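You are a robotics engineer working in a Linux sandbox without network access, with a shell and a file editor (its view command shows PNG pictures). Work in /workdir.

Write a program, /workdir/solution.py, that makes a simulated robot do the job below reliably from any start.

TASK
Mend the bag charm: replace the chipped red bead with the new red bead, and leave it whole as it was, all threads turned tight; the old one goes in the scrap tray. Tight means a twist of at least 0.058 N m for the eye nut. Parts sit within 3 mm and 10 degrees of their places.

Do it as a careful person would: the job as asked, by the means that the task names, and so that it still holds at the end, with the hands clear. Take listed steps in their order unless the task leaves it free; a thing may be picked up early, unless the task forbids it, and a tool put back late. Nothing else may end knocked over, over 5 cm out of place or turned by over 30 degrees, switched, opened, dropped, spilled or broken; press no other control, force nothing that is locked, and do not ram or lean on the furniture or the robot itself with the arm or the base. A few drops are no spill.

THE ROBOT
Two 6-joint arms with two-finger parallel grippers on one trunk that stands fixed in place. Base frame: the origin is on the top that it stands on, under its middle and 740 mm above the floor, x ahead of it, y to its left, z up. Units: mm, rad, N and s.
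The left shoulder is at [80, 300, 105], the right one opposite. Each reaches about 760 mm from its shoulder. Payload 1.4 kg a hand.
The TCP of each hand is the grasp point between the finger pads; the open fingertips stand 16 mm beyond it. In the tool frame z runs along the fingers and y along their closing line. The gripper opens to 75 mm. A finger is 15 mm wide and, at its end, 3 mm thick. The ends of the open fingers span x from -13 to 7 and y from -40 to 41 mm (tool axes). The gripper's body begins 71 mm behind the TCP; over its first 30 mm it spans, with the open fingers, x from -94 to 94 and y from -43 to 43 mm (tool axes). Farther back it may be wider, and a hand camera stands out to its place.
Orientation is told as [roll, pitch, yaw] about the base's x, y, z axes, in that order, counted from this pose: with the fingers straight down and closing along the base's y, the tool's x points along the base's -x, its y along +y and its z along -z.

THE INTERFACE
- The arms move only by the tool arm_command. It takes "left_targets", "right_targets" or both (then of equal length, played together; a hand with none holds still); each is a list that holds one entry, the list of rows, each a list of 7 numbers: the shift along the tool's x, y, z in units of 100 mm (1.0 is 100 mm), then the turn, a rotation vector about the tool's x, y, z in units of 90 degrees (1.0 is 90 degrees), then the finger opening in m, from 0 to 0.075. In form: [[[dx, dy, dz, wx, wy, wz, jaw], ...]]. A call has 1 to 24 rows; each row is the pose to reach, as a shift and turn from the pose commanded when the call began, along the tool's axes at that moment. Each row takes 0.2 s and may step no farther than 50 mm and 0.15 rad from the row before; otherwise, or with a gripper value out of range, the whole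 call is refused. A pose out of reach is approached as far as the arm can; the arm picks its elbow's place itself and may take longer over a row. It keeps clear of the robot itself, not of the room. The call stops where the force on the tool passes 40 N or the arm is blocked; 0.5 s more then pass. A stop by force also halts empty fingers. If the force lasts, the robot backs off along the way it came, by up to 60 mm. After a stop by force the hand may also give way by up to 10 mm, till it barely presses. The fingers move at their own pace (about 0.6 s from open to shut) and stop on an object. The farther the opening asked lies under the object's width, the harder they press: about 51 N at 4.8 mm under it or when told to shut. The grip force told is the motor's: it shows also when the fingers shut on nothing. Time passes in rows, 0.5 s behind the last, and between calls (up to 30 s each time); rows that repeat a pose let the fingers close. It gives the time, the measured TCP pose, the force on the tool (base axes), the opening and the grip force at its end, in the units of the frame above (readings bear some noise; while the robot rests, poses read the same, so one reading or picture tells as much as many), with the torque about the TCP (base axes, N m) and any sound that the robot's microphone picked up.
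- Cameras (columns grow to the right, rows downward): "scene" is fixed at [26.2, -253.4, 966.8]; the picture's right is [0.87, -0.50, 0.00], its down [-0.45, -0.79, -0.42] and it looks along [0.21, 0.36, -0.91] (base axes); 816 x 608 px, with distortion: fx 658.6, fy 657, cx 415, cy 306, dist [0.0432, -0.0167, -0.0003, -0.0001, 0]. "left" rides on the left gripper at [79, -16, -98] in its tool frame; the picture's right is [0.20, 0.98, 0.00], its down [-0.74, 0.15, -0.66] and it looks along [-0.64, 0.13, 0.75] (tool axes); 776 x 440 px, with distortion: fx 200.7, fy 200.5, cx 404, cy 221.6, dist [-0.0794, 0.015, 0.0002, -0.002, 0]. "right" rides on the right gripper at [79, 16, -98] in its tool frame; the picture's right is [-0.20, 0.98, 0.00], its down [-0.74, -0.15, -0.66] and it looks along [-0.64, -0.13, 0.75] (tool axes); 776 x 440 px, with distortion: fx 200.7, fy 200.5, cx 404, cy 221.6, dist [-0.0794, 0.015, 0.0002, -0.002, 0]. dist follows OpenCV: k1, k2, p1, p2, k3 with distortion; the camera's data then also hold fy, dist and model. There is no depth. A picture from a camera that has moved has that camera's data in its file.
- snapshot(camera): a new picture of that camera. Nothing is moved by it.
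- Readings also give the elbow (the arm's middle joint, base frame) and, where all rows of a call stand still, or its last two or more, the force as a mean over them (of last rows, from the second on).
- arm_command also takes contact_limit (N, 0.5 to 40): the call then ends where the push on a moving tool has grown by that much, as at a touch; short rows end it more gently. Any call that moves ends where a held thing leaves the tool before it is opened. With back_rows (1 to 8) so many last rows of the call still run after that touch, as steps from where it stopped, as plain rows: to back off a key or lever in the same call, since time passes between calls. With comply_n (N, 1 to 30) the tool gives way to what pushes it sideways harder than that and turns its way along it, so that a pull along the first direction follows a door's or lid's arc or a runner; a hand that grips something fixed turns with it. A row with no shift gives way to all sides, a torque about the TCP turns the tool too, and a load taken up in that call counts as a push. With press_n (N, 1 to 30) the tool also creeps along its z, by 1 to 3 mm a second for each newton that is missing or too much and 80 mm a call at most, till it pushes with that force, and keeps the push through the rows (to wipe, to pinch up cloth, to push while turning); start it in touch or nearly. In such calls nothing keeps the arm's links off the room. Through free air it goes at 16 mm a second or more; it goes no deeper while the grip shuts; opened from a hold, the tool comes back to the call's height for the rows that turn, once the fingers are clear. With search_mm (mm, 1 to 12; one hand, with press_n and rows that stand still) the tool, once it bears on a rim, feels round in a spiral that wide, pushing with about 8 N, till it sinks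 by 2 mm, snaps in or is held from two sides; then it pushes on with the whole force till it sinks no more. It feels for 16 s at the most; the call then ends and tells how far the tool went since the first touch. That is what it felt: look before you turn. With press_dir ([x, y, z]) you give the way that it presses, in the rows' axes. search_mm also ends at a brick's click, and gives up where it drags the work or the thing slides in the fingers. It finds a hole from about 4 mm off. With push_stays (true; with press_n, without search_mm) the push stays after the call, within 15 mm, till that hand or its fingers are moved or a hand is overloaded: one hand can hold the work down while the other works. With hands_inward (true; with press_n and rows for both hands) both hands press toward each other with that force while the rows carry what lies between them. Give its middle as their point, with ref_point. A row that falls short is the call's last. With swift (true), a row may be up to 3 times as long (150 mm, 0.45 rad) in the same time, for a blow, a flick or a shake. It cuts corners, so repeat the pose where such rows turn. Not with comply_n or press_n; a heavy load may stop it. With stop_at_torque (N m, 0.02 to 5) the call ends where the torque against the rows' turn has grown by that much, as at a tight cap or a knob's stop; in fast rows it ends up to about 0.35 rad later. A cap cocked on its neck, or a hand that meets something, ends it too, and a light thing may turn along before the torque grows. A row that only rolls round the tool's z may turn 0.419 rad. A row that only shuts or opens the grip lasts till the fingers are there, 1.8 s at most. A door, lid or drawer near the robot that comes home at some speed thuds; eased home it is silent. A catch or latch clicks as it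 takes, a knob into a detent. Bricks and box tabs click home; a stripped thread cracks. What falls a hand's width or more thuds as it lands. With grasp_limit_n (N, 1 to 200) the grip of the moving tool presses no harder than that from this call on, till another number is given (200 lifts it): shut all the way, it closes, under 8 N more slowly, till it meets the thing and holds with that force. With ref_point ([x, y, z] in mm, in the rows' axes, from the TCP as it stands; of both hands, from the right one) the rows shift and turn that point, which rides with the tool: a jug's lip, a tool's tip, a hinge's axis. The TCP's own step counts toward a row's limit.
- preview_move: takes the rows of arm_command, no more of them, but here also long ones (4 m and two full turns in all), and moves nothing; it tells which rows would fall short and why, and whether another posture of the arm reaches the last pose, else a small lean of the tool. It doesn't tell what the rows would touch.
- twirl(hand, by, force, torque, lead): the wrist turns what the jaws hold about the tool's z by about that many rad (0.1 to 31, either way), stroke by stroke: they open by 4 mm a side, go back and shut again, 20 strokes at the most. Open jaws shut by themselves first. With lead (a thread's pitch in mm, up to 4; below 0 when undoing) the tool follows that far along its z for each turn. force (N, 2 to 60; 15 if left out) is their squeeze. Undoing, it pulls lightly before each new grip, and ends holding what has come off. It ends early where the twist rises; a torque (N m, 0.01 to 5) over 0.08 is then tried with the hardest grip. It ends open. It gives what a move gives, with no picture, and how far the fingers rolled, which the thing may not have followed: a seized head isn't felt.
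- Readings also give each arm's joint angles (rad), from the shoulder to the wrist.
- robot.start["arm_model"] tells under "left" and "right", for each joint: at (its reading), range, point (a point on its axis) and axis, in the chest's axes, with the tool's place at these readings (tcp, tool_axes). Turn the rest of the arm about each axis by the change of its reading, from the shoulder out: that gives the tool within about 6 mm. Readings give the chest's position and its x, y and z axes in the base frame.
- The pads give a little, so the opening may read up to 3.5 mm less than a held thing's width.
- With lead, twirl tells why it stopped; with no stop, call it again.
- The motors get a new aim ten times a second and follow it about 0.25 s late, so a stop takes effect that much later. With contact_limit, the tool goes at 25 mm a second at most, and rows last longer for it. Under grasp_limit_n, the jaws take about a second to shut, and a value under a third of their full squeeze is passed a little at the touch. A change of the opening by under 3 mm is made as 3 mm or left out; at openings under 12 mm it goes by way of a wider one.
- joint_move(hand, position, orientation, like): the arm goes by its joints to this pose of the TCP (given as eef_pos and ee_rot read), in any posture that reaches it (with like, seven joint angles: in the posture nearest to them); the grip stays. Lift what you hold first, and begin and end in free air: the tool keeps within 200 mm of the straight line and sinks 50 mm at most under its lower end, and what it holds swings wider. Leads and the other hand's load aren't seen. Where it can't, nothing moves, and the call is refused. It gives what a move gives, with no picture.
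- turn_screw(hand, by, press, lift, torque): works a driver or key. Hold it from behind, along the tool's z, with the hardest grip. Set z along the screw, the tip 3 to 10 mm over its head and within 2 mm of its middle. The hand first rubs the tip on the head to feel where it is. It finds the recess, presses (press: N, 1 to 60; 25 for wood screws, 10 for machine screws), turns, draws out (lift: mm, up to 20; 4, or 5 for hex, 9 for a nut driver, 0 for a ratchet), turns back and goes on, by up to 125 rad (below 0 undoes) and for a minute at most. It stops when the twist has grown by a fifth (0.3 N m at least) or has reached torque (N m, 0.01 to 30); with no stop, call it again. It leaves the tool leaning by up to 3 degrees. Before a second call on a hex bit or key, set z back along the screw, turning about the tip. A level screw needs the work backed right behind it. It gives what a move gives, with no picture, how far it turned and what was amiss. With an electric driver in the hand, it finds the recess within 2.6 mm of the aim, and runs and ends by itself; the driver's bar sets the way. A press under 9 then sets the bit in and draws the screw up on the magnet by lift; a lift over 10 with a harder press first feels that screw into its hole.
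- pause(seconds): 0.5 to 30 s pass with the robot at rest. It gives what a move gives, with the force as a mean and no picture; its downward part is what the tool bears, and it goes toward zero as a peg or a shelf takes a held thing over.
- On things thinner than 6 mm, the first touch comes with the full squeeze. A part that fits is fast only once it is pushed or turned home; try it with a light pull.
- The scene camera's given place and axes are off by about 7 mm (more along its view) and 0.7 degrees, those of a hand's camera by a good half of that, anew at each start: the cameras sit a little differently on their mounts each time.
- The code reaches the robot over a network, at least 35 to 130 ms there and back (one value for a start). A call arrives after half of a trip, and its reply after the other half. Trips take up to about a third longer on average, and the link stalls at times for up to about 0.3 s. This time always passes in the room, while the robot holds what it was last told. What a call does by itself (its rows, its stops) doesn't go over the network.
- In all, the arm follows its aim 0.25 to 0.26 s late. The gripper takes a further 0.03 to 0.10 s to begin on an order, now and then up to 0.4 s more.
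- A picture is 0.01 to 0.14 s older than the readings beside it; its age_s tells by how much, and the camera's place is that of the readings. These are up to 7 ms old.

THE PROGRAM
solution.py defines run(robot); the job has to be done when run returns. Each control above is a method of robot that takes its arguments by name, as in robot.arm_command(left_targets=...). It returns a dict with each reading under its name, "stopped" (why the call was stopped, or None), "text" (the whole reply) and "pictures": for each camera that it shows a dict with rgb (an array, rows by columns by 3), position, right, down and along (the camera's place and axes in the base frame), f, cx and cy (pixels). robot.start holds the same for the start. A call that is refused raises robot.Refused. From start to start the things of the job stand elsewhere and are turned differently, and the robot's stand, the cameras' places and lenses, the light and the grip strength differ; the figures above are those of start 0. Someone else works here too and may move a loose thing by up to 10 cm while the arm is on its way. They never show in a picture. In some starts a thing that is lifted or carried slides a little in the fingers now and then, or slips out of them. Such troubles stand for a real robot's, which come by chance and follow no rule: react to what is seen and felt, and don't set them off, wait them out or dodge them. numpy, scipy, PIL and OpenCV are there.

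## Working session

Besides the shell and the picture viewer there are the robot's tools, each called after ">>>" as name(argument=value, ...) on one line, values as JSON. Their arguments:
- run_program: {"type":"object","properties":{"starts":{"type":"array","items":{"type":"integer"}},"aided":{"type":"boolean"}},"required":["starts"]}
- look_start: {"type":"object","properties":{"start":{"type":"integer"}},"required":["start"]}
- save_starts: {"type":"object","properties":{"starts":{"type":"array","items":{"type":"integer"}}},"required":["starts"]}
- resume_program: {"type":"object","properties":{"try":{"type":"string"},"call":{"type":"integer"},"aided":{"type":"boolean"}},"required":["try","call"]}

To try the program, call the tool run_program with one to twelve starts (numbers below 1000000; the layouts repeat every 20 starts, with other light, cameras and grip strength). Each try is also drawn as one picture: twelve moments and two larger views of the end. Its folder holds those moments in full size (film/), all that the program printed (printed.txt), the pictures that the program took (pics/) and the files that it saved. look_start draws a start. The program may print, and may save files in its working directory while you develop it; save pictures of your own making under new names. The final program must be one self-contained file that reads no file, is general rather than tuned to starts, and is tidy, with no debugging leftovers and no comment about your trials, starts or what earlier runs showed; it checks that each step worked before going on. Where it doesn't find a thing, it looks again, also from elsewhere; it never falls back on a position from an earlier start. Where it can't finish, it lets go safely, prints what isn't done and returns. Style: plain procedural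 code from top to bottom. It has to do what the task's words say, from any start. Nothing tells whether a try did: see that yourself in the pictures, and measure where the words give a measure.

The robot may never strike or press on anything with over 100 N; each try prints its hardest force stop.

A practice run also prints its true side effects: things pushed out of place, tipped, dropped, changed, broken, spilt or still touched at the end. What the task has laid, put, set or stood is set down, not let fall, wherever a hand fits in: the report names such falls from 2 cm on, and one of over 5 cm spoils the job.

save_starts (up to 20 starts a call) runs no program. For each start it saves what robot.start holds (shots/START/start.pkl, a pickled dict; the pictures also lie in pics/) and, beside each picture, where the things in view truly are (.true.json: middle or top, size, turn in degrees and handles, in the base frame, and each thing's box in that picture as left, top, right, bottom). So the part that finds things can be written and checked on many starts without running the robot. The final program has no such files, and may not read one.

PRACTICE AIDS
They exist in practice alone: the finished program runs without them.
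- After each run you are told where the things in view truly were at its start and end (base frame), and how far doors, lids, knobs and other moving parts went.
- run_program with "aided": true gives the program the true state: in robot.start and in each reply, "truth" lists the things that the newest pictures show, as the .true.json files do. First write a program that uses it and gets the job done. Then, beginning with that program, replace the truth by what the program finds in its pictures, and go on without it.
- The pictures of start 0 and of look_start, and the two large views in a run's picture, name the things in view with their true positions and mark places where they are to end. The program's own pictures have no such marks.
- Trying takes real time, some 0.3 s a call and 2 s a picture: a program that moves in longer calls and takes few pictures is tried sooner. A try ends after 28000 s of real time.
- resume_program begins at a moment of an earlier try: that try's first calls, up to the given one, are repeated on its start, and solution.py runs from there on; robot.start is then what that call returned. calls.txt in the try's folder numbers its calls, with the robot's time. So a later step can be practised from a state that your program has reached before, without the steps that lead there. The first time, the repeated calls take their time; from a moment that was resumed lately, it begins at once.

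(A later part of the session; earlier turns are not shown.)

```bash
cd /workdir && sed -n 1,520p dev/c2.py
```

```text
def charm_bodies():
    """The holder's block, the bar and what is on it."""
    standing = HOLDER[-2:] + KEPT_BEADS + [(lathe([(2.5, 33), (2.5, TIP)], 8), None)]
    return placed(standing, job["holder"], turn(UP * job["holder yaw"])) + threaded_bodies()


def see_tray(hand, name, cam):
    """Look for a tray in a picture and note where it stands."""
    length, width, height, _ = TRAYS[name]
    like = bench_map(cam, "grey", height, hand_bodies(hand) + charm_bodies()[2:])
    for other, (middle, _) in job["trays"].items():
        if other != name:
            like[apart(BENCH, middle) < TRAYS[other][0] / 2] = -0.5
    middle, yaw, found = best_rectangle(like, length, width)
    say("TRAY", name, middle - job["holder"], round(yaw / DEG), found)  #DEV
    if found:
        job["trays"][name] = middle, yaw
    return found


def part_bodies(name, cam, p, R):
    """A part's shapes and, for a bead off the bar, the mouth of its hole where that faces the camera."""
    part = PARTS[name]
    facing = unit(cam["p"] - p) @ R[:, 2]
    off_bar = apart(p, job["holder"]) > 8 or p[2] + part["foot"] > TIP + 4
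    if name == "eye nut" or abs(facing) < 0.3 or not off_bar:
        return part["shapes"]
    return part["shapes"] + [(lathe([(2.9, np.sign(facing) * (part["foot"] - 0.3))], 16), "hole")]


def fit_part(name, cam, p, R, spread, hidden, axes=np.eye(3), size_doubt=0.015):
    """Refine a part's pose in a picture. spread: the doubt in mm along, and in degrees about, the given axes.

    Gives the pose and the share of its outline that the picture bears out.
    """
    shapes, hidden = part_bodies(name, cam, p, R), seen_from(cam, blank(hidden))
    spread = np.array(spread) * [1, 1, 1, DEG, DEG, DEG]

    def at(x):
        return p + axes @ (x * spread)[:3], turn(axes @ (x * spread)[3:6]) @ R

    def scene(x):
        middle, frame = at(x[:6])
        return [(cam, seen_from(cam, placed(shapes, middle, frame * (1 + size_doubt * x[6]))) + hidden)]

    def place(x):
        return pixels(cam, (at(x[:6])[0] - cam["p"]) @ cam["R"])

    x = np.zeros(7)
    if ((p - cam["p"]) @ cam["R"])[2] < 40:
        return p, R, 0.0
    slope = np.stack([place(0.01 * e) - place(x) for e in np.eye(7)], 1) / 0.01
    span = int(np.clip(2 * np.linalg.norm(slope), 3, 20))
    x += np.linalg.pinv(slope) @ best_shift(cam, scene(x)[0][1], span)[0]
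    x, _, matches = fit_outlines(scene, x, [4, 3, 2, 1.5, 1.5])
    dev_fit(name, np.r_[x[:6] * spread / [1, 1, 1, DEG, DEG, DEG], x[6] * size_doubt * 100], matches)  #DEV
    enough = sum(matched for matched, _ in matches.values()) >= 15
    return *at(x[:6]), enough * matched_share(matches, 0, range(len(shapes)))


def stands_out(name, cam, p, R, hidden):
    """How much more of the part's colour the picture has within its outline than just round it."""
    shapes = placed(PARTS[name]["shapes"], p, R)
    like, free = likeness(cam["image"], shapes[0][1]), uncovered(cam, hidden)
    whole = 1 - uncovered(cam, shapes)
    inside = free * (1 - uncovered(cam, shapes[:1]))
    around = free * (cv2.dilate(whole, np.ones((11, 11))) - cv2.dilate(whole, np.ones((5, 5))))
    return (like * inside).sum() / (inside.sum() + 1) - (like * around).sum() / (around.sum() + 1)


def ring_yaw(cam, middle):
    """Which way the plane of the upright nut's eye runs."""
    brass = cv2.GaussianBlur(likeness(cam["image"], "brass"), (0, 0), 0.8)
    a = np.linspace(-0.6, np.pi + 0.6, 30)[:, None]
    shifts = np.stack(np.mgrid[-3:4, -3:4], -1).reshape(-1, 1, 2)

    def score(yaw):
        points = middle + 8.35 * (np.cos(a) * heading(yaw) + np.sin(a) * UP)
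        places = pixels(cam, (points - cam["p"]) @ cam["R"])
        length = np.linalg.norm(np.gradient(places, axis=0), axis=1)
        return ((sample(brass, places + shifts) - 0.4) @ length).max()

    return max(np.arange(0, 180, 6) * DEG, key=score)


def upright(R):
    return R[2, 2] > np.cos(18 * DEG)


def depth_below(name, R):
    """How far a part reaches below its grip point when it is turned like this."""
    return -min((points @ R[2]).min() for points, _ in PARTS[name]["shapes"])


def in_tray(p, tray):
    middle, yaw = job["trays"][tray]
    return (abs((p - middle) @ turn(UP * yaw))[:2] < np.array(TRAYS[tray][:2]) / 2 - 2).all()


def floor_at(p):
    """The height of what a part rests on there; between the bench and a tray's floor where that isn't known."""
    if (abs((p - job["holder"]) @ turn(UP * job["holder yaw"]))[:2] < [40, 60]).all():
        return 7.5
    return TRAY_FLOOR if any(in_tray(p, tray) for tray in job["trays"]) else TRAY_FLOOR / 2


def resting(name, R, cam, ray, waist=None):
    """Where a part rests that is turned like this, if its waist is seen along this ray."""
    waist = -(PARTS[name]["waist"] if waist is None else waist) * R[:, 2]
    height = depth_below(name, R) + waist[2]
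    floor = floor_at(cam["p"] + ray * (TRAY_FLOOR + height - cam["p"][2]) / ray[2])
    return cam["p"] + ray * (floor + height - cam["p"][2]) / ray[2] - waist


def patches(cam, name, hidden):
    """Sight lines to the patches on the bench that have the part's colour and about its size."""
    points, colour = PARTS[name]["shapes"][0]
    area = 0.8 * np.ptp(points[:, 0]) * np.ptp(points[:, 2])
    like = likeness(cam["image"], colour) * uncovered(cam, hidden)
    rays = []
    for least in (0.5, 0.9):
        mask = cv2.morphologyEx(np.uint8(like > least), cv2.MORPH_OPEN, np.ones((3, 3)))
        _, _, stats, middles = cv2.connectedComponentsWithStats(mask)
        for count, middle in zip(stats[1:, cv2.CC_STAT_AREA], middles[1:]):
            own = sight_line(cam, middle)
            ray = cam["R"] @ own
            if count < 12 or ray[2] > -0.35 or own[2] < 0.55 or any(np.linalg.norm(ray - other) < 0.025 for other in rays):
                continue
            place = resting(name, np.eye(3), cam, ray)
            size = count * (np.linalg.norm(place - cam["p"]) / cam["f"]) ** 2 * own[2] ** 3
            if (0.3 < size / area < 3.5 and place[0] < job["holder"][0] + 245
                    and min(base_distance(hand, place) for hand in HANDS) > 110):
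                rays.append(ray)
    return rays


def turned_by_hole(name, cam, p):
    """How a bead is turned if the darkest small spot on it is its hole."""
    grey = cam["image"].sum(2) + 15
    darkness = 1 - cv2.GaussianBlur(grey, (0, 0), 0.8) / cv2.morphologyEx(grey, cv2.MORPH_CLOSE, np.ones((9, 9)))
    angles = np.mgrid[0:360:4, 0:120:4].reshape(2, -1).T
    ways = Rotation.from_euler("ZX", angles, degrees=True).as_matrix()
    ways = ways[ways[:, :, 2] @ unit(cam["p"] - p) > 0.35]
    mouths = p + PARTS[name]["foot"] * ways[:, :, 2]
    return ways[sample(darkness, pixels(cam, (mouths - cam["p"]) @ cam["R"])[None]).argmax()]


def fit_any_way(name, cam, ray, hidden):
    """The pose, standing or lying, that best explains a patch, and the share of its outline that is borne out."""
    screens = seen_from(cam, blank(hidden))

    def view(p, R):
        return seen_from(cam, placed(part_bodies(name, cam, p, R), p, R)) + screens

    def evidence(fit):
        p, R, share = fit
        return (share - 0.15) * sum(len(line["places"]) for line in outlines(cam, view(p, R)))

    fits = []
    for waist in np.arange(PARTS[name]["waist"], -1, -4):
        p = resting(name, np.eye(3), cam, ray, waist)
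        R = turn(UP * ring_yaw(cam, p)) if name == "eye nut" else np.eye(3)
        fits.append(fit_part(name, cam, p, R, [5, 5, 2.5, 1, 1, 25], hidden))
    standing = max(fits, key=evidence)
    leans, rolls = ((90,), (-35, 0, 35)) if name == "eye nut" else ((45, 68, 90), (0,))
    ways = [Rotation.from_euler("ZXZ", (yaw, lean, roll), degrees=True).as_matrix()
            for yaw in range(0, 360, 20) for lean in leans for roll in rolls]
    ways = [(resting(name, R, cam, ray), R) for R in ways]
    ways = sorted(ways, key=lambda way: -best_shift(cam, view(*way), 7)[1])[:6]
    lead = 1.1
    if name != "eye nut":
        ways.append((standing[0], turned_by_hole(name, cam, standing[0])))
        lead = 1.3 if ways[-1][1][2, 2] > np.cos(25 * DEG) else 0.9
    p, R, share = max((fit_part(name, cam, *way, [4, 4, 2.5, 10, 10, 10], hidden) for way in ways), key=evidence)
    if name != "eye nut" and R[2, 2] < 0:
        R = R * [1, -1, -1]
    if R[2, 2] < np.cos(25 * DEG) and evidence((p, R, share)) > lead * evidence(standing):
        return p, R, share
    return standing


def in_clear_view(cam, p):
    """Whether a place is so near, and so close to the picture's middle, that a part's pose can be told there."""
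    own = (p - cam["p"]) @ cam["R"]
    return np.linalg.norm(own) < 200 and unit(own)[2] > np.cos(35 * DEG)


def ruled_out(p):
    """Whether the part that is wanted has twice been sought at this place in vain."""
    return sum(apart(p, place) < 15 for place in job["empty places"]) > 1


def loose_bodies(but, scale=1.0):
    """The other parts that rest on the bench or in a tray, each as its middle and its bodies."""
    return [(p, placed(PARTS[name]["shapes"], p, scale * R)) for name, (p, R) in job["loose"].items() if name != but]


def in_front(hand, name, cam, p):
    """What may hide a part at this place: the hand, and the charm and the other parts where they are nearer."""
    things = loose_bodies(name) + [(job["holder"], charm_bodies())]
    return hand_bodies(hand) + [body for middle, bodies in things for body in bodies
                                if apart(middle, cam["p"]) < apart(p, cam["p"])]


def see_anew(hand, name, cam):
    """Note how a part rests if the picture shows it clearly; else give the places at which it seems to be."""
    others = loose_bodies(name, 1.15)
    rays = patches(cam, name, hand_bodies(hand) + charm_bodies() + [body for _, bodies in others for body in bodies])
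    places = [(resting(name, np.eye(3), cam, ray), ray) for ray in rays]
    last = job["last seen"].get(name, job["holder"])
    leads = []
    for place, ray in sorted(places, key=lambda found: apart(found[0], last))[:6]:
        hidden = in_front(hand, name, cam, place)
        p, R, share = fit_any_way(name, cam, ray, hidden)
        say("CAND", name, p - job["holder"], R[:, 2], round(share, 2), round(stands_out(name, cam, p, R, hidden), 2), in_clear_view(cam, p))  #DEV
        dev_candidate(name, cam, p, R, share, hidden)  #DEV
        if (share < PARTS[name]["least"] or stands_out(name, cam, p, R, hidden) < 0.33 or ruled_out(p)
                or any(apart(p, middle) < 0.8 * PARTS[name]["girth"] for middle, _ in others)):
            continue
        if in_clear_view(cam, p):
            job["loose"][name], job["last seen"][name] = (p, R), p
            return []
        leads.append(p)
    return leads


def see_loose(hand, name, cam):
    """Whether a part still rests about where it was; if so, note its pose anew."""
    p, R = job["loose"][name]
    if name == "eye nut" and upright(R):
        R = turn(UP * ring_yaw(cam, p))
    spread = [3, 3, 1.2] + ([1, 1, 15] if upright(R) else [6, 6, 6])
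    p, R, share = fit_part(name, cam, p, R, spread, in_front(hand, name, cam, p))
    say("LOOSE", name, p - job["holder"], R[:, 2], round(share, 2))  #DEV
    if share > PARTS[name]["least"]:
        job["loose"][name], job["last seen"][name] = (p, R), p
    return share > PARTS[name]["least"]


def see_held(hand, cam):
    """Note how the part sits in the fingers, in which it may have slid and the nut also swung."""
    held = arms[hand]["held"]
    p, R = pose(hand)
    fingers, axes = placed(finger_shapes(opening(hand)), p, R), turn(UP * hand_yaw(hand))

    def fit(swung, spread):
        frame = turn(R[:, 1] * swung * DEG) @ R @ held["R"]
        return fit_part(held["name"], cam, p + R @ held["p"], frame, spread, fingers, axes, 0.06)

    middle, frame, share = fit(0, [2, 0.5, 3, 1, 2, 1])
    if share < 0.55 and held["name"] == "eye nut":
        other = max((fit(swung, [3, 0.5, 5, 1, 6, 1]) for swung in (0, -18, 18, -36, 36)), key=lambda found: found[2])
        if other[2] > share + 0.2:
            middle, frame, share = other
    if share > 0.5:
        held.update(p=R.T @ (middle - p), R=R.T @ frame)
    say("HELD", held["name"], held["p"], (R @ held["R"])[:2, 2] / DEG, round(share, 2), opening(hand))  #DEV


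def see_nut(cam):
    """Note the height of the nut on the bar and which way its eye is turned."""
    p = on_bar(job["nut height"])
    R = turn(UP * ring_yaw(cam, p))
    p, R, share = fit_part("eye nut", cam, p, R, [0.5, 0.5, 1.5, 1.5, 1.5, 8], hand_bodies("left"))
    if share > 0.4:
        job["nut height"], job["nut yaw"] = p[2], yaw_of(R[:, 0])
    say("NUT z %.2f yaw %.0f share %.2f" % (p[2], yaw_of(R[:, 0]) / DEG, share))  #DEV
    return share > 0.4


def bar_rise(hand, cam):
    """How far the bar has come up out of its socket."""
    beads = placed(KEPT_BEADS, job["holder"], np.eye(3)) + threaded_bodies()
    hidden = seen_from(cam, hand_bodies(hand))

    def scene(x):
        return [(cam, seen_from(cam, placed(beads, x * [0.8, 0.8, 5], np.eye(3))) + hidden)]

    fits = [fit_outlines(scene, [0, 0, start], [5, 3, 2, 1.5]) for start in (0, 1, 2)]
    x, _, matches = max(fits, key=lambda fit: matched_share(fit[2], 0, range(len(beads))))
    say("RISE", x * [0.8, 0.8, 5], round(matched_share(matches, 0, range(len(beads))), 2))  #DEV
    return 5 * x[2]


# ---------------------------------------------------------------- moving about

# Boxes round the fingertips, the fingers, the gripper's body, its camera and the wrist: lower and upper corners, tool axes.
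HAND_BOXES = np.array([[(-17, -24, 0), (9, 24, 16)], [(-36, -32, -20), (14, 32, 0)], [(-56, -43, -71), (22, 43, -20)],
                       [(-94, -43, -110), (94, 43, -71)], [(55, -42, -125), (105, 42, -75)],
                       [(-45, -45, -230), (45, 45, -110)]], float)
# The edge of a finger, from the camera's side round its tip.
FINGER_CORNERS = [(22, 0, -60), (14, 0, -20), (8.3, 0, 4), (6.5, 0, 16), (-4.1, 0, 16), (-17, 0, 4), (-36, 0, -20)]
FINGER_EDGE = np.concatenate([np.linspace(a, b, 8) for a, b in zip(FINGER_CORNERS, FINGER_CORNERS[1:])])


def clearance(hand, p, R):
    """The least distance from the hand, and what it holds, to the charm."""
    held = arms[hand]["held"]
    top = TIP if "eye nut" in job["loose"] or held and held["name"] == "eye nut" else TIP + 24
    core = (np.array([on_bar(z) for z in np.linspace(10, top - 12, 15)]) - p) @ R
    gaps = np.maximum(HAND_BOXES[:, :1] - core, core - HAND_BOXES[:, 1:]).clip(0)
    least = np.linalg.norm(gaps, axis=2).min()
    if held:
        foot = held["p"] - held["R"][:, 2] * (PARTS[held["name"]]["foot"] - 10)
        least = min(least, np.linalg.norm(core - foot, axis=1).min() - 10)
    return least - 12


def passable(hand, p, R):
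    """The pose, raised until it is clear of the charm and leant outward as far as the wrist needs."""
    outward = np.cross(heading(bearing(hand, p)), UP)
    for _ in range(15):
        while clearance(hand, p, R) < 9:
            p = p + 3 * UP
        if as_read(hand, p, R)[3] > 1 * DEG:
            break
        R = turn(outward * 3 * DEG) @ R
    return p, R


def travel(hand, p, R, **options):
    """Go to a pose: up, across and down, over the charm and what lies on the bench."""
    for _ in range(3):
        p0, R0 = pose(hand)
        spin = turn_of(R @ R0.T)
        way = []
        for share in np.linspace(0, 1, 2 + int(max(apart(p, p0), 200 * np.linalg.norm(spin)) / 25)):
            at = p0 + (p - p0) * share
            way.append(passable(hand, level(at) + max(at[2], 80) * UP, turn(spin * share) @ R0))
        heights = [at[2] for at, _ in way]
        goals = [(level(at) + max(heights[max(k - 1, 0):k + 2]) * UP, axes) for k, (at, axes) in enumerate(way)]
        why = move(hand, goals + [(p, R)], rest=1, **options)
        if np.linalg.norm(pose(hand)[0] - p) < 12:
            return
        say("TRAVEL SHORT", why, pose(hand)[0] - p)  #DEV
    raise RuntimeError(f"the {hand} hand cannot get where it has to go ({why})")


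def rest(hand):
    side = 1 if hand == "left" else -1
    place = np.array([300, side * 380, 150.0])
    if np.linalg.norm(pose(hand)[0] - place) > 15:
        travel(hand, place, attitude(-side * 10 * DEG, 16 * DEG))


def make_room(hand):
    job["hand at work"] = hand
    rest("right" if hand == "left" else "left")


def rise(hand, by, pace=12):
    p, R = pose(hand)
    move(hand, [(p + by * UP, R)], pace=pace)


def hand_yaw(hand):
    return yaw_of(np.cross(pose(hand)[1][:, 1], UP))


def grip_pose(name, point, yaw):
    R = attitude(yaw, PARTS[name]["tilt"])
    return point - R @ PARTS[name]["grip"], R


def upright_tilt(hand):
    """The hand's tilt at which the held part stands upright."""
    axis = arms[hand]["held"]["R"][:, 2]
    return np.arctan2(-axis[0], -axis[2])


def carry_pose(hand, point, yaw):
    """The pose in which the held part stands upright at a point."""
    held = arms[hand]["held"]
    R = attitude(yaw, upright_tilt(hand))
    R = turn(np.cross(R @ held["R"][:, 2], UP)) @ R
    return point - R @ held["p"], R


def obstacles(name):
    """Points on what a finger could land on: the holder's plate and block, the trays' rims and the other parts."""
    edge = np.linspace(-0.5, 0.5, 50)
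    square = np.concatenate([np.c_[u, v, 1 + 0 * edge] for side in (-0.5, 0.5)
                             for u, v in ((edge, side + 0 * edge), (side + 0 * edge, edge))])
    frames = [(job["holder"], job["holder yaw"], size) for size in ((80, 120, 7.5), (40, 40, 33))]
    for tray, (middle, yaw) in job["trays"].items():
        length, width, _, rim = TRAYS[tray]
        frames += [(middle, yaw, (length + more, width + more, rim)) for more in (-4, 12)]
    points = [middle + (square * size) @ turn(UP * yaw).T for middle, yaw, size in frames]
    return np.concatenate(points + [shape[::3] for _, bodies in loose_bodies(name) for shape, _ in bodies])


def finger_lift(name, points, p, R):
    """How much higher than p the tool has to stay for its fingers to pass over these points as they shut on a part."""
    edge, ahead = p + FINGER_EDGE @ R.T, np.cross(R[:, 1], UP)
    aside = abs((points - p) @ R[:, 1])
    points = points[(aside > PARTS[name]["width"] / 2 - 3) & (aside < wide(name) / 2 + 6)]
    over = abs((points @ ahead)[:, None] - edge @ ahead) < 3.5
    return np.max((points[:, 2:] + 1.2 - edge[:, 2]) * over, initial=0)


def best_attitude(hand, name, point, grip, wishes):
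    """Of some (cost, yaw, tilt) for work at a point on the bench, the cheapest that is clear and within reach.

    Gives the tool's axes and how far it has to stay above its usual height, or None. Headings that were tried in
    vain count as dearer.
    """
    around = obstacles(name)
    around = around[apart(around, point) < 70]
    ways = []
    for cost, yaw, tilt in wishes:
        R = attitude(yaw, tilt)
        lift = finger_lift(name, around, point - R @ grip, R)
        cost += 0.1 * lift + 3 * (lift > 6) + 0.15 * max(0, 20 - clearance(hand, point - R @ grip, R))
        cost += max(0, abs(yaw - bearing(hand, point)) - 40 * DEG)
        cost += sum(1.5 * max(0, 1 - abs(yaw - tried) / (40 * DEG)) for tried in job["vain headings"])
        ways.append((cost, yaw, R, min(lift, 6)))
    for _, yaw, R, lift in sorted(ways, key=lambda way: way[0]):
        poses = [(point - R @ grip + z * UP, R) for z in (55, -5)]
        if (all(clearance(hand, *at) > -4 and as_read(hand, *at)[3] > 4 * DEG for at in poses)
                and in_reach(hand, poses)):
            job["heading"] = yaw
            say("ATTITUDE", hand, name, round(yaw / DEG), round(np.arcsin(-R[2, 0]) / DEG), round(lift, 1))  #DEV
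            return R, lift
    return None


def headings(hand, point):
    return bearing(hand, point) + np.arange(-96, 97, 8) * DEG


def facing_cost(yaw, point):
    """A hand that faces the holder keeps it in view."""
    return 0.5 * abs(wrap(yaw - yaw_of(job["holder"] - point)))


def plan_grip(hand, name):
    """The best attitude for taking a loose part: for a lying one, such that tilting the hand will stand it up."""
    p, R = job["loose"][name]
    wishes = []
    for yaw in headings(hand, p):
        if upright(R):
            cost = 4 * abs(wrap(yaw - yaw_of(R[:, 0]), np.pi)) if name == "eye nut" else facing_cost(yaw, p)
            wishes += [(cost + 3 * more, yaw, PARTS[name]["tilt"] + more) for more in np.array([0, 10, 19]) * DEG]
            continue
        ahead, aside, up = R[:, 2] @ turn(UP * yaw)
        for tilt in np.linspace(-LOW_TILT, LOW_TILT, 11):
            needed = tilt + np.arctan2(ahead, up)
            left_over = max(0, abs(needed if name == "eye nut" else wrap(needed, np.pi)) - LOW_TILT)
            wishes.append((3 * left_over + 6 * abs(aside) + 0.3 * abs(tilt - 10 * DEG), yaw, tilt))
    return best_attitude(hand, name, *taken_at(name)[:2], wishes)


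def taken_at(name):
    """The point at which a loose part is taken, its place in the tool, and the part's width there."""
    part, (p, R) = PARTS[name], job["loose"][name]
    if upright(R):
        return p, part["grip"], part["width"]
    return p - part["waist"] * R[:, 2], np.array([1, 0, 12.5]), part["girth"]


def wide(name):
    """An opening that passes round the part."""
    return 35 if name == "eye nut" else PARTS[name]["width"] + 14


def shut_on(hand, name, point, R=np.eye(3), width=None):
    """Shut the fingers on a part that has this pose; true if they hold it."""
    width = width or PARTS[name]["width"]
    set_jaw(hand, 0)
    if opening(hand) > width + 2:
        show(hand, "slow shut")  #DEV
        send(hand, [read_pose(hand)], rest=2)
    show(hand, "shut " + name)  #DEV
    if not max(1.3, width - (7 if name == "chipped bead" else 4.2)) < opening(hand) < width + 2:
        return False
    p, axes = pose(hand)
    if name == "eye nut" and upright(R):
        R = turn(UP * hand_yaw(hand))
    if name != "eye nut" and R[:, 2] @ axes[:, 2] > 0:
        R = R * [1, -1, -1]
    arms[hand]["held"] = dict(name=name, p=axes.T @ (point - p) * [1, 0, 1], R=axes.T @ R, width=opening(hand),
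                              straight=upright(R))
    return True


def let_go(hand, name):
    arms[hand]["held"] = None
    set_jaw(hand, wide(name))


def lower_to_touch(hand, depth):
    """Go down in short steps, by depth at most, until the hand is borne; then ease off again."""
    heights = [pose(hand)[0][2]]
    aim, R = pose(hand)
    while heights[0] - heights[-1] < depth and len(heights) < depth:
        if move(hand, [(level(aim) + (heights[-1] - 2) * UP, R)]) == "out of reach":
            break
        heights.append(pose(hand)[0][2])
        if len(heights) > 3 and heights[-4] - heights[-1] < 2:
            say("TOUCH", np.array(heights), job["reading"][hand + "_ft_force"])  #DEV
            move(hand, [(pose(hand)[0] + 4 * UP, R)])
            return
    raise RuntimeError(f"the {hand} hand finds nothing to set its part on")


# ---------------------------------------------------------------- work on the bench

def survey():
    """Set up both cameras, and find the holder and the trays."""
    views = [(265, 270, 35), (230, 250, 50), (300, 300, 45), (240, 330, 20), (330, 250, 65)]
    holder_known = False
    for hand, side, tray in zip(HANDS, (1, -1), TRAYS):
        lens_known = False
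        job["hand at work"] = hand
        for x, y, yaw in views:
            move(hand, [(np.array([x, side * y, 170.0]), attitude(-side * yaw * DEG, 14 * DEG))], rest=1)
            cam = picture(hand)
            lens_known = lens_known or fit_lens_to_fingers(hand, cam)
```

```bash
cd /workdir && sed -n 520,1031p dev/c2.py
```

```text
            lens_known = lens_known or fit_lens_to_fingers(hand, cam)
            if not lens_known:
                continue
            if not holder_known:
                like = bench_map(mounted(cam, hand, *pose(hand)), "teal", 7, hand_bodies(hand))
                job["holder"], job["holder yaw"], _ = best_rectangle(like, 80, 120)
            cam = look(hand)
            holder_known = holder_known or cam["fixed"]
            if cam["fixed"] and see_tray(hand, tray, cam):
                break
        else:
            raise RuntimeError(f"the charm's holder or the {tray} is not to be seen")


def base_distance(hand, point):
    return apart(point, arms[hand]["points"][0])


def hands_for(name, point):
    """Both hands: first the part's own if that reaches the point well, else the nearer one."""
    return sorted(HANDS, key=lambda hand: base_distance(hand, point) * (
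        hand != PARTS[name]["hand"] or base_distance(hand, point) > 520))


def look_down_on(name, point, swerve=0.0, close=False):
    """Look at a place on the bench; if closely, from a side on which the charm lets a hand come down.

    Gives the hand and its picture.
    """
    ways = [(hand, bearing(hand, point) + swerve + more * DEG, tilt * DEG) for hand in hands_for(name, point)
            for tilt in (14, 34) for more in (0, 25, -25, 50, -50, 75, -75)]
    for hand, yaw, tilt in ways + ways[:1]:
        p, R = passable(hand, level(point) - 15 * heading(yaw) + (65 if close else 130) * UP, attitude(yaw, tilt))
        if as_read(hand, p, R)[3] > 0 and (not close or in_clear_view(mounted({}, hand, p, R), level(point))):
            break
    make_room(hand)
    travel(hand, p, R, jaw=60)
    return hand, look(hand)


def search(name):
    """Find a part whose place isn't known: on the bar, or on the bench view by view, with a close look at each lead."""
    swerve = (0, 30, -30)[job["setbacks"] % 3] * DEG
    hand = job["hand at work"]
    leads = see_anew(hand, name, look(hand))
    last = job["last seen"].get(name, job["holder"])
    if name in job["last seen"] and name not in job["loose"]:
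        if apart(last, job["holder"]) > 30:
            leads.append(last)
        elif sits_on_bar(name, swerve):
            job["threaded"].append(name)
            return
    spots = [np.array([x, y, 0.0]) for x in (130, 270, 410) for y in range(-540, 541, 180)]
    spots = sorted(spots, key=lambda spot: apart(spot, last))
    while (leads or spots) and name not in job["loose"]:
        close = bool(leads)
        spot = (leads or spots).pop(0)
        distance = base_distance(hands_for(name, spot)[0], spot)
        if close and ruled_out(spot) or not (120 if close else 190) < distance < 560:
            continue
        again = any(apart(spot, place) < 15 for place in job["empty places"])
        hand, cam = look_down_on(name, spot, swerve + again * 35 * DEG, close)
        leads += see_anew(hand, name, cam)
        if close and name not in job["loose"]:
            job["empty places"].append(spot)
    if name not in job["loose"]:
        job["empty places"] = []
        raise RuntimeError(f"the {name} is nowhere to be seen")


def pick_up(name):
    """Go for a part that rests on the bench or in a tray, and take it if it is still there."""
    for hand in hands_for(name, job["loose"][name][0]):
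        make_room(hand)
        plan = plan_grip(hand, name)
        if plan:
            break
    else:
        del job["loose"][name]
        raise RuntimeError(f"neither hand can get at the {name}")
    R, lift = plan

    def goal(height):
        point, grip, _ = taken_at(name)
        return point - R @ grip + (lift + height) * UP, R

    travel(hand, *goal(50), jaw=wide(name))
    seen = see_loose(hand, name, look(hand))
    if seen:
        move(hand, [goal(40), goal(4)], pace=14, rest=1)
        if see_loose(hand, name, picture(hand)):
            settle(hand, *goal(0), within=0.9, tries=3)
            if not shut_on(hand, name, *job["loose"][name], taken_at(name)[2]):
                let_go(hand, name)
        rise(hand, 45)
    place, _ = job["loose"].pop(name)
    if not arms[hand]["held"]:
        job["empty places"] += [place] * seen
        job["vain headings"].append(job["heading"])
        raise RuntimeError(f"the {name} " + ("could not be picked up" if seen else "is no longer where it was seen"))
    if name == "new bead":
        job.setdefault("bead's stand", level(place))
    see_held(hand, picture(hand))


def free_spot(hand, tray):
    """Where a part is to stand: in a tray or, with none given, where the new bead stood or beyond the holder."""
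    if tray == "scrap tray":
        return job["trays"][tray][0]
    if tray is None:
        spare = job["holder"] + [105, -30, 0]
        best = job.get("bead's stand", spare)
        spots = [best, spare]
    else:
        (middle, yaw), best = job["trays"][tray], job["holder"]
        length, width = np.array(TRAYS[tray][:2]) / 2 - 30
        spots = [middle + turn(UP * yaw) @ [u, v, 0]
                 for u in np.linspace(-length, length, 9) for v in np.linspace(-width, width, 14)]
    return min(spots, key=lambda spot: apart(spot, best) + 5 * max(0, 215 - base_distance(hand, spot))
               + sum(10 * max(0, 55 - apart(spot, p)) for p, _ in job["loose"].values()))


def put_down(hand, tray):
    """Set the held part down, as nearly upright as the hand can, and see where it has come to rest."""
    held = arms[hand]["held"]
    name = held["name"]
    see_held(hand, picture(hand))

    def goal(height):
        return spot + (floor_at(spot) + depth_below(name, R @ held["R"]) + height) * UP - R @ held["p"], R

    for _ in range(4):
        spot, wanted = free_spot(hand, tray), upright_tilt(hand)
        tilts = np.unique(np.clip(np.r_[wanted, np.linspace(-LOW_TILT, LOW_TILT, 11)], -LOW_TILT, LOW_TILT))
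        wishes = [(5 * abs(tilt - wanted) + facing_cost(yaw, spot), yaw, tilt)
                  for yaw in headings(hand, spot) for tilt in tilts]
        plan = best_attitude(hand, name, spot + (TRAY_FLOOR + PARTS[name]["foot"]) * UP, held["p"], wishes)
        if not plan:
            raise RuntimeError(f"the {hand} hand cannot reach a place for the {name}")
        R = plan[0]
        travel(hand, *goal(60))
        cam = look(hand)
        see_held(hand, cam)
        if tray is None:
            break
        for other in [other for other, (p, _) in job["loose"].items() if apart(p, spot) < 130]:
            if not see_loose(hand, other, cam):
                see_anew(hand, other, cam)
        before = job["trays"][tray][0]
        if not see_tray(hand, tray, cam):
            job["vain headings"].append(job["heading"])
        elif apart(job["trays"][tray][0], before) < 12 and all(apart(p, spot) > 35 for p, _ in job["loose"].values()):
            spot = spot + job["trays"][tray][0] - before
            break
    else:
        raise RuntimeError(f"no free place in the {tray} is to be seen")
    move(hand, [goal(7)], pace=15, rest=1)
    see_held(hand, look(hand))
    lower_to_touch(hand, 22)
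    say("PUT", name, held_point(hand) - job["holder"], pose(hand)[1] @ held["R"][:, 2])  #DEV
    if held_point(hand)[2] - depth_below(name, pose(hand)[1] @ held["R"]) > TRAY_FLOOR + 12:
        rise(hand, 30)
        raise RuntimeError(f"something is in the way of the {name}")
    job["loose"][name] = held_point(hand), turn(UP * hand_yaw(hand))
    let_go(hand, name)
    rise(hand, 45)
    if not held["straight"] or not see_loose(hand, name, look(hand)):
        del job["loose"][name]


# ---------------------------------------------------------------- work on the bar

def above_bar(hand, name, swerve=0.0):
    """Bring the open hand over a part's seat, and look."""
    make_room(hand)
    height = 186 if name == "eye nut" else TIP + 16
    travel(hand, *grip_pose(name, on_bar(height), bearing(hand, job["holder"]) + swerve), jaw=wide(name))
    return look(hand)


def seen_at_seat(hand, name, cam):
    """Whether the picture shows the part in its place on the bar."""
    seat, hidden = PARTS[name]["seat"], hand_bodies(hand)
    R = turn(UP * ring_yaw(cam, on_bar(seat + 2))) if name == "eye nut" else np.eye(3)
    p, R, share = fit_part(name, cam, on_bar(seat), R, [0.7, 0.7, 3, 1, 1, 8], hidden)
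    say("SEATED", name, p - on_bar(seat), round(share, 2), round(stands_out(name, cam, p, R, hidden), 2))  #DEV
    if name == "eye nut" and share > 0.4:
        job["nut height"] = p[2]
    return (share > 0.4 and stands_out(name, cam, p, R, hidden) > 0.3
            and -3 < p[2] - seat < (7 if name == "eye nut" else 3))


def sits_on_bar(name, swerve):
    hand = PARTS[name]["hand"]
    return seen_at_seat(hand, name, above_bar(hand, name, swerve))


def draw_off(hand, first):
    """Lift the held part off the bar, stage by stage; false, with the part lowered again, if the bar comes along."""
    name = arms[hand]["held"]["name"]
    start, R = pose(hand)
    for lift in [first] + [10] * 12:
        move(hand, [(level(start) + (pose(hand)[0][2] + lift) * UP, R)], pace=5)
        say("LIFTED", pose(hand)[0] - start)  #DEV
        if bar_rise(hand, look(hand, steady=False)) > np.clip(0.4 * (pose(hand)[0] - start)[2], 1.8, 3.5):
            break
        if held_point(hand)[2] - PARTS[name]["foot"] > TIP + 4:
            job["threaded"].remove(name)
            return True
    move(hand, [(start, R)], pace=4)
    return False


def take_off(name):
    """Take the topmost bead off the bar."""
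    hand, seat = PARTS[name]["hand"], on_bar(PARTS[name]["seat"])
    above_bar(hand, name)
    for _ in range(3):
        goal = grip_pose(name, seat, bearing(hand, job["holder"]))
        move(hand, [goal], pace=12)
        look(hand)
        settle(hand, *goal, within=0.8, tries=4)
        if shut_on(hand, name, seat) and draw_off(hand, 10):
            return
        let_go(hand, name)
    raise RuntimeError(f"the {name} does not come off the bar")


def over_tip(hand):
    """Bring the held part's hole down over the tip of the bar."""
    held = arms[hand]["held"]
    name, yaw = held["name"], bearing(hand, job["holder"])
    foot = PARTS[name]["foot"]
    travel(hand, *carry_pose(hand, on_bar(TIP + foot + 10), yaw))
    see_held(hand, look(hand))
    for ahead, aside in ((0, 0), (0, 0), (2.5, 0), (-2.5, 0), (0, 2.5), (0, -2.5)):
        aim = on_bar(TIP + foot) + turn(UP * yaw) @ [ahead, aside, 0]
        for _ in range(3):
            if abs(upright_tilt(hand) - PARTS[name]["tilt"]) > 14 * DEG:
                raise RuntimeError(f"the {name} has swung in the fingers")
            settle(hand, *carry_pose(hand, aim + 4 * UP, yaw), within=0.8, tries=3)
            see_held(hand, look(hand))
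            if apart(held_point(hand), aim) < 0.9:
                break
        off = held_point(hand) - aim  #DEV
        move(hand, [carry_pose(hand, aim - 6 * UP, yaw)], pace=2)
        say("PUSH", name, (ahead, aside), off, held_point(hand) - aim, job["reading"][hand + "_ft_force"])  #DEV
        if held_point(hand)[2] < aim[2] - 2.3:
            job["threaded"].append(name)
            return
        # The part rests on the tip, and its height there tells how far along the line of sight it sits.
        cam = look(hand, steady=False)
        see_held(hand, cam)
        ray = unit(held_point(hand) - cam["p"])
        say("ON TIP", held_point(hand) - aim, ray)  #DEV
        held["p"] += pose(hand)[1].T @ ray * np.clip((aim[2] - held_point(hand)[2]) / ray[2], -4, 4)
        rise(hand, 12, pace=4)
    raise RuntimeError(f"the {name} does not go onto the bar")


def thread(hand):
    """Carry the held bead down the bar to its seat, and leave it there."""
    name = arms[hand]["held"]["name"]
    seat = PARTS[name]["seat"]
    over_tip(hand)
    yaw = hand_yaw(hand)
    for _ in range(3):
        move(hand, [carry_pose(hand, on_bar(seat), yaw)], pace=5, contact_limit=12)
        say("SEAT", held_point(hand) - on_bar(seat), job["reading"][hand + "_ft_force"])  #DEV
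        if held_point(hand)[2] < seat + 2:
            break
    let_go(hand, name)
    move(hand, [grip_pose(name, on_bar(TIP + 16), yaw)], pace=12)
    if not seen_at_seat(hand, name, look(hand)):
        raise RuntimeError(f"the {name} is not to be seen at its seat")


# ---------------------------------------------------------------- the eye nut

def swing_ends():
    """The two headings between which the left hand can swing round the nut."""
    middle = bearing("left", job["holder"])
    ends = []
    for side in (-1, 1):
        yaws = middle + side * np.arange(70, 49, -2) * DEG
        fits = [yaw for yaw in yaws if as_read("left", *grip_pose("eye nut", on_bar(166), yaw))[3] > 1.5 * DEG]
        ends.append(fits[0] if fits else yaws[-1])
    return ends


def swing(height, yaw, step=14 * DEG, **options):
    """Turn the left hand round the bar to a heading, with its grip at this height."""
    start = hand_yaw("left")
    yaws = np.linspace(start, yaw, 2 + int(abs(yaw - start) / step))[1:]
    return move("left", [grip_pose("eye nut", on_bar(height), a) for a in yaws], pace=40, **options)


def approach_nut():
    """Look at the charm from three sides, which teaches the arm's errors, and note how the nut sits."""
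    above_bar("left", "eye nut")
    middle = bearing("left", job["holder"])
    seen = False
    for yaw in (middle + 55 * DEG, middle, middle - 55 * DEG):
        swing(184, yaw, step=25 * DEG)
        seen = see_nut(look("left")) or seen
    if not seen:
        raise RuntimeError("the eye nut is not to be seen on the bar")


def grip_nut(sense):
    """Take the eye flat, as far back as can be for a stroke in this sense (1 undoes, -1 tightens).

    An eye that lags behind the fingers is turned on by them as they shut. Gives the heading at the stroke's end, or
    None if the eye stands fast against that twist.
    """
    start, end = swing_ends()[::sense]
    lag = np.pi - abs(end - start) + 12 * DEG
    for _ in range(5):
        yaw = start + sense * max((sense * (job["nut yaw"] - start) + lag) % np.pi - lag, 0)
        swing(job["nut height"], yaw, step=25 * DEG, jaw=wide("eye nut"))
        expected = job["nut yaw"]
        see_nut(look("left"))
        if abs(wrap(job["nut yaw"] - expected, np.pi)) > 20 * DEG:
            continue
        settle("left", *grip_pose("eye nut", on_bar(job["nut height"]), yaw), within=1.2, tries=3)
        if shut_on("left", "eye nut", on_bar(job["nut height"])):
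            return end
        if -sense * twist() > 2.5 * TIGHT:
            return None
        let_go("left", "eye nut")
    raise RuntimeError("the eye nut cannot be gripped")


def stroke(end, **options):
    """Turn the gripped nut toward a heading; true if a rising twist has stopped it."""
    why = swing(job["nut height"], end, **options)
    job["nut yaw"] = hand_yaw("left")
    show("left", "turned")  #DEV
    return "torque" in (why or "")


def unscrew_nut():
    """Turn the eye nut off its thread and lift it clear."""
    approach_nut()
    for count in range(30):
        end = grip_nut(1)
        if end is None:
            let_go("left", "eye nut")
            grip_nut(-1)
        else:
            stroke(end)
        loose = job["nut height"] > PARTS["eye nut"]["seat"] + 1.5 or count > 9
        if loose and arms["left"]["held"] and draw_off("left", 7):
            return
        let_go("left", "eye nut")
    raise RuntimeError("the eye nut does not come off")


def twist():
    """The twist about the bar that the left wrist feels, its own friction included."""
    return -np.dot(job["reading"]["left_torque"], read_pose("left")[1][:, 2]) / np.cos(PARTS["eye nut"]["tilt"])


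def tighten_nut():
    """Run the eye nut down its thread, stroke by stroke, until it takes the twist asked for."""
    if arms["left"]["held"]:
        job["nut height"], end = held_point("left")[2], swing_ends()[0]
    else:
        approach_nut()
        end = grip_nut(-1)
    friction = [0.03]
    for _ in range(36):
        if end is None:
            break
        before = hand_yaw("left")
        stopped = stroke(end, stop_at_torque=TIGHT)
        if not stopped:
            friction.append(twist())
        elif before - hand_yaw("left") < 15 * DEG:
            stroke(hand_yaw("left") - 8 * DEG)
            if twist() - np.median(friction) > 0.8 * TIGHT:
                break
        if not stopped or hand_yaw("left") - end < 20 * DEG:
            let_go("left", "eye nut")
            end = grip_nut(-1)
    else:
        raise RuntimeError("the eye nut does not come tight")
    felt = twist() - np.median(friction)
    let_go("left", "eye nut")
    if see_nut(look("left")) and job["nut height"] > PARTS["eye nut"]["seat"] + 1.8:
        unscrew_nut()
        raise RuntimeError("the eye nut jammed above its seat")
    print(f"The eye nut is down on its seat and took a twist of {felt:.2f} N m.")


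# ---------------------------------------------------------------- the job

def busy_hand():
    return next((hand for hand in HANDS if arms[hand]["held"]), None)


def deliver(hand, goal):
    """Take the held part to its goal or, where it has to be gripped anew first, to a place to stand on."""
    held = arms[hand]["held"]
    if goal == "scrap tray":
        put_down(hand, goal)
    elif goal != "bar" or not held["straight"] or hand not in ("left", PARTS[held["name"]]["hand"]):
        put_down(hand, "sorting tray" if hand == "left" else None)
    elif held["name"] == "eye nut":
        over_tip(hand)
    else:
        thread(hand)


def regroup(name):
    """After a setback: let go of a part that is on the bar and have it looked for; have a held one gripped anew."""
    hand = busy_hand()
    job["setbacks"] += 1
    if name in job["threaded"]:
        if hand:
            let_go(hand, name)
        job["threaded"].remove(name)
        job["last seen"][name] = on_bar(PARTS[name]["seat"])
    elif hand:
        arms[hand]["held"]["straight"] = False
        job["vain headings"].append(job["heading"])


def advance(name, goal):
    """Take the next step that brings a part toward its goal; true once it is there."""
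    if name in job["threaded"]:
        if goal == "bar":
            if name == "eye nut":
                tighten_nut()
            return True
        if name == "eye nut":
            unscrew_nut()
        else:
            take_off(name)
    elif busy_hand():
        deliver(busy_hand(), goal)
    elif name not in job["loose"]:
        search(name)
    elif goal == "aside" or goal == "scrap tray" and in_tray(job["loose"][name][0], goal):
        return True
    else:
        pick_up(name)
    return False


def bring(name, goal):
    """Get a part from wherever it is onto the "bar", into the "scrap tray" or just "aside"."""
    job.update({"setbacks": 0, "vain headings": [], "empty places": []})
    for _ in range(50):
        try:
            if advance(name, goal):
                return
        except (RuntimeError, job["robot"].Refused) as trouble:
            print(f"Setback: {trouble}.")
            say("SETBACK", trouble)  #DEV
            regroup(name)
            if job["setbacks"] > 9:
                break
    raise RuntimeError(f"the {name} could not be brought to its place")


def stand_down():
    """Set down whatever is still held, and take both hands away."""
    for hand in sorted(HANDS, key=lambda hand: not arms[hand]["held"]):
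        try:
            rest(hand)
            if arms[hand]["held"]:
                rise(hand, 45 - held_point(hand)[2], pace=20)
                lower_to_touch(hand, 60)
                let_go(hand, arms[hand]["held"]["name"])
                rise(hand, 100)
        except (RuntimeError, job["robot"].Refused) as trouble:
            print(f"While clearing away: {trouble}.")


def check_scrap():
    """Look once more whether the chipped bead lies in the scrap tray, and fetch it back if not."""
    hand, cam = look_down_on("chipped bead", job["loose"]["chipped bead"][0])
    see_tray(hand, "scrap tray", cam)
    if not see_loose(hand, "chipped bead", cam):
        del job["loose"]["chipped bead"]
    bring("chipped bead", "scrap tray")


def run(robot):
    robot = Proxy(robot)  #DEV
    job.update({"robot": robot, "reading": robot.start, "trays": {}, "loose": {}, "last seen": {},
                "threaded": ["chipped bead", "spacer", "cream bead", "eye nut"], "heading": 0.0,
                "nut height": PARTS["eye nut"]["seat"], "nut yaw": 0.0})
    for hand in HANDS:
        set_up_arm(hand)
    steps = [("new bead", "aside"), ("eye nut", "aside"), ("cream bead", "aside"), ("spacer", "aside"),
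             ("chipped bead", "scrap tray"), ("new bead", "bar"), ("spacer", "bar"), ("cream bead", "bar"),
             ("eye nut", "bar")]
    try:
        survey()
        while steps:
            bring(*steps[0])
            steps.pop(0)
            checkpoint(str(len(steps)))  #DEV
        check_scrap()
        print("The charm is mended, and the chipped bead lies in the scrap tray.")
    except (RuntimeError, robot.Refused) as trouble:
        print(f"Stopped: {trouble}. Not done:", "; ".join(f"{name} -> {goal}" for name, goal in steps) or "the last check")
    if "holder" in job:
        stand_down()
    dump()  #DEV
```

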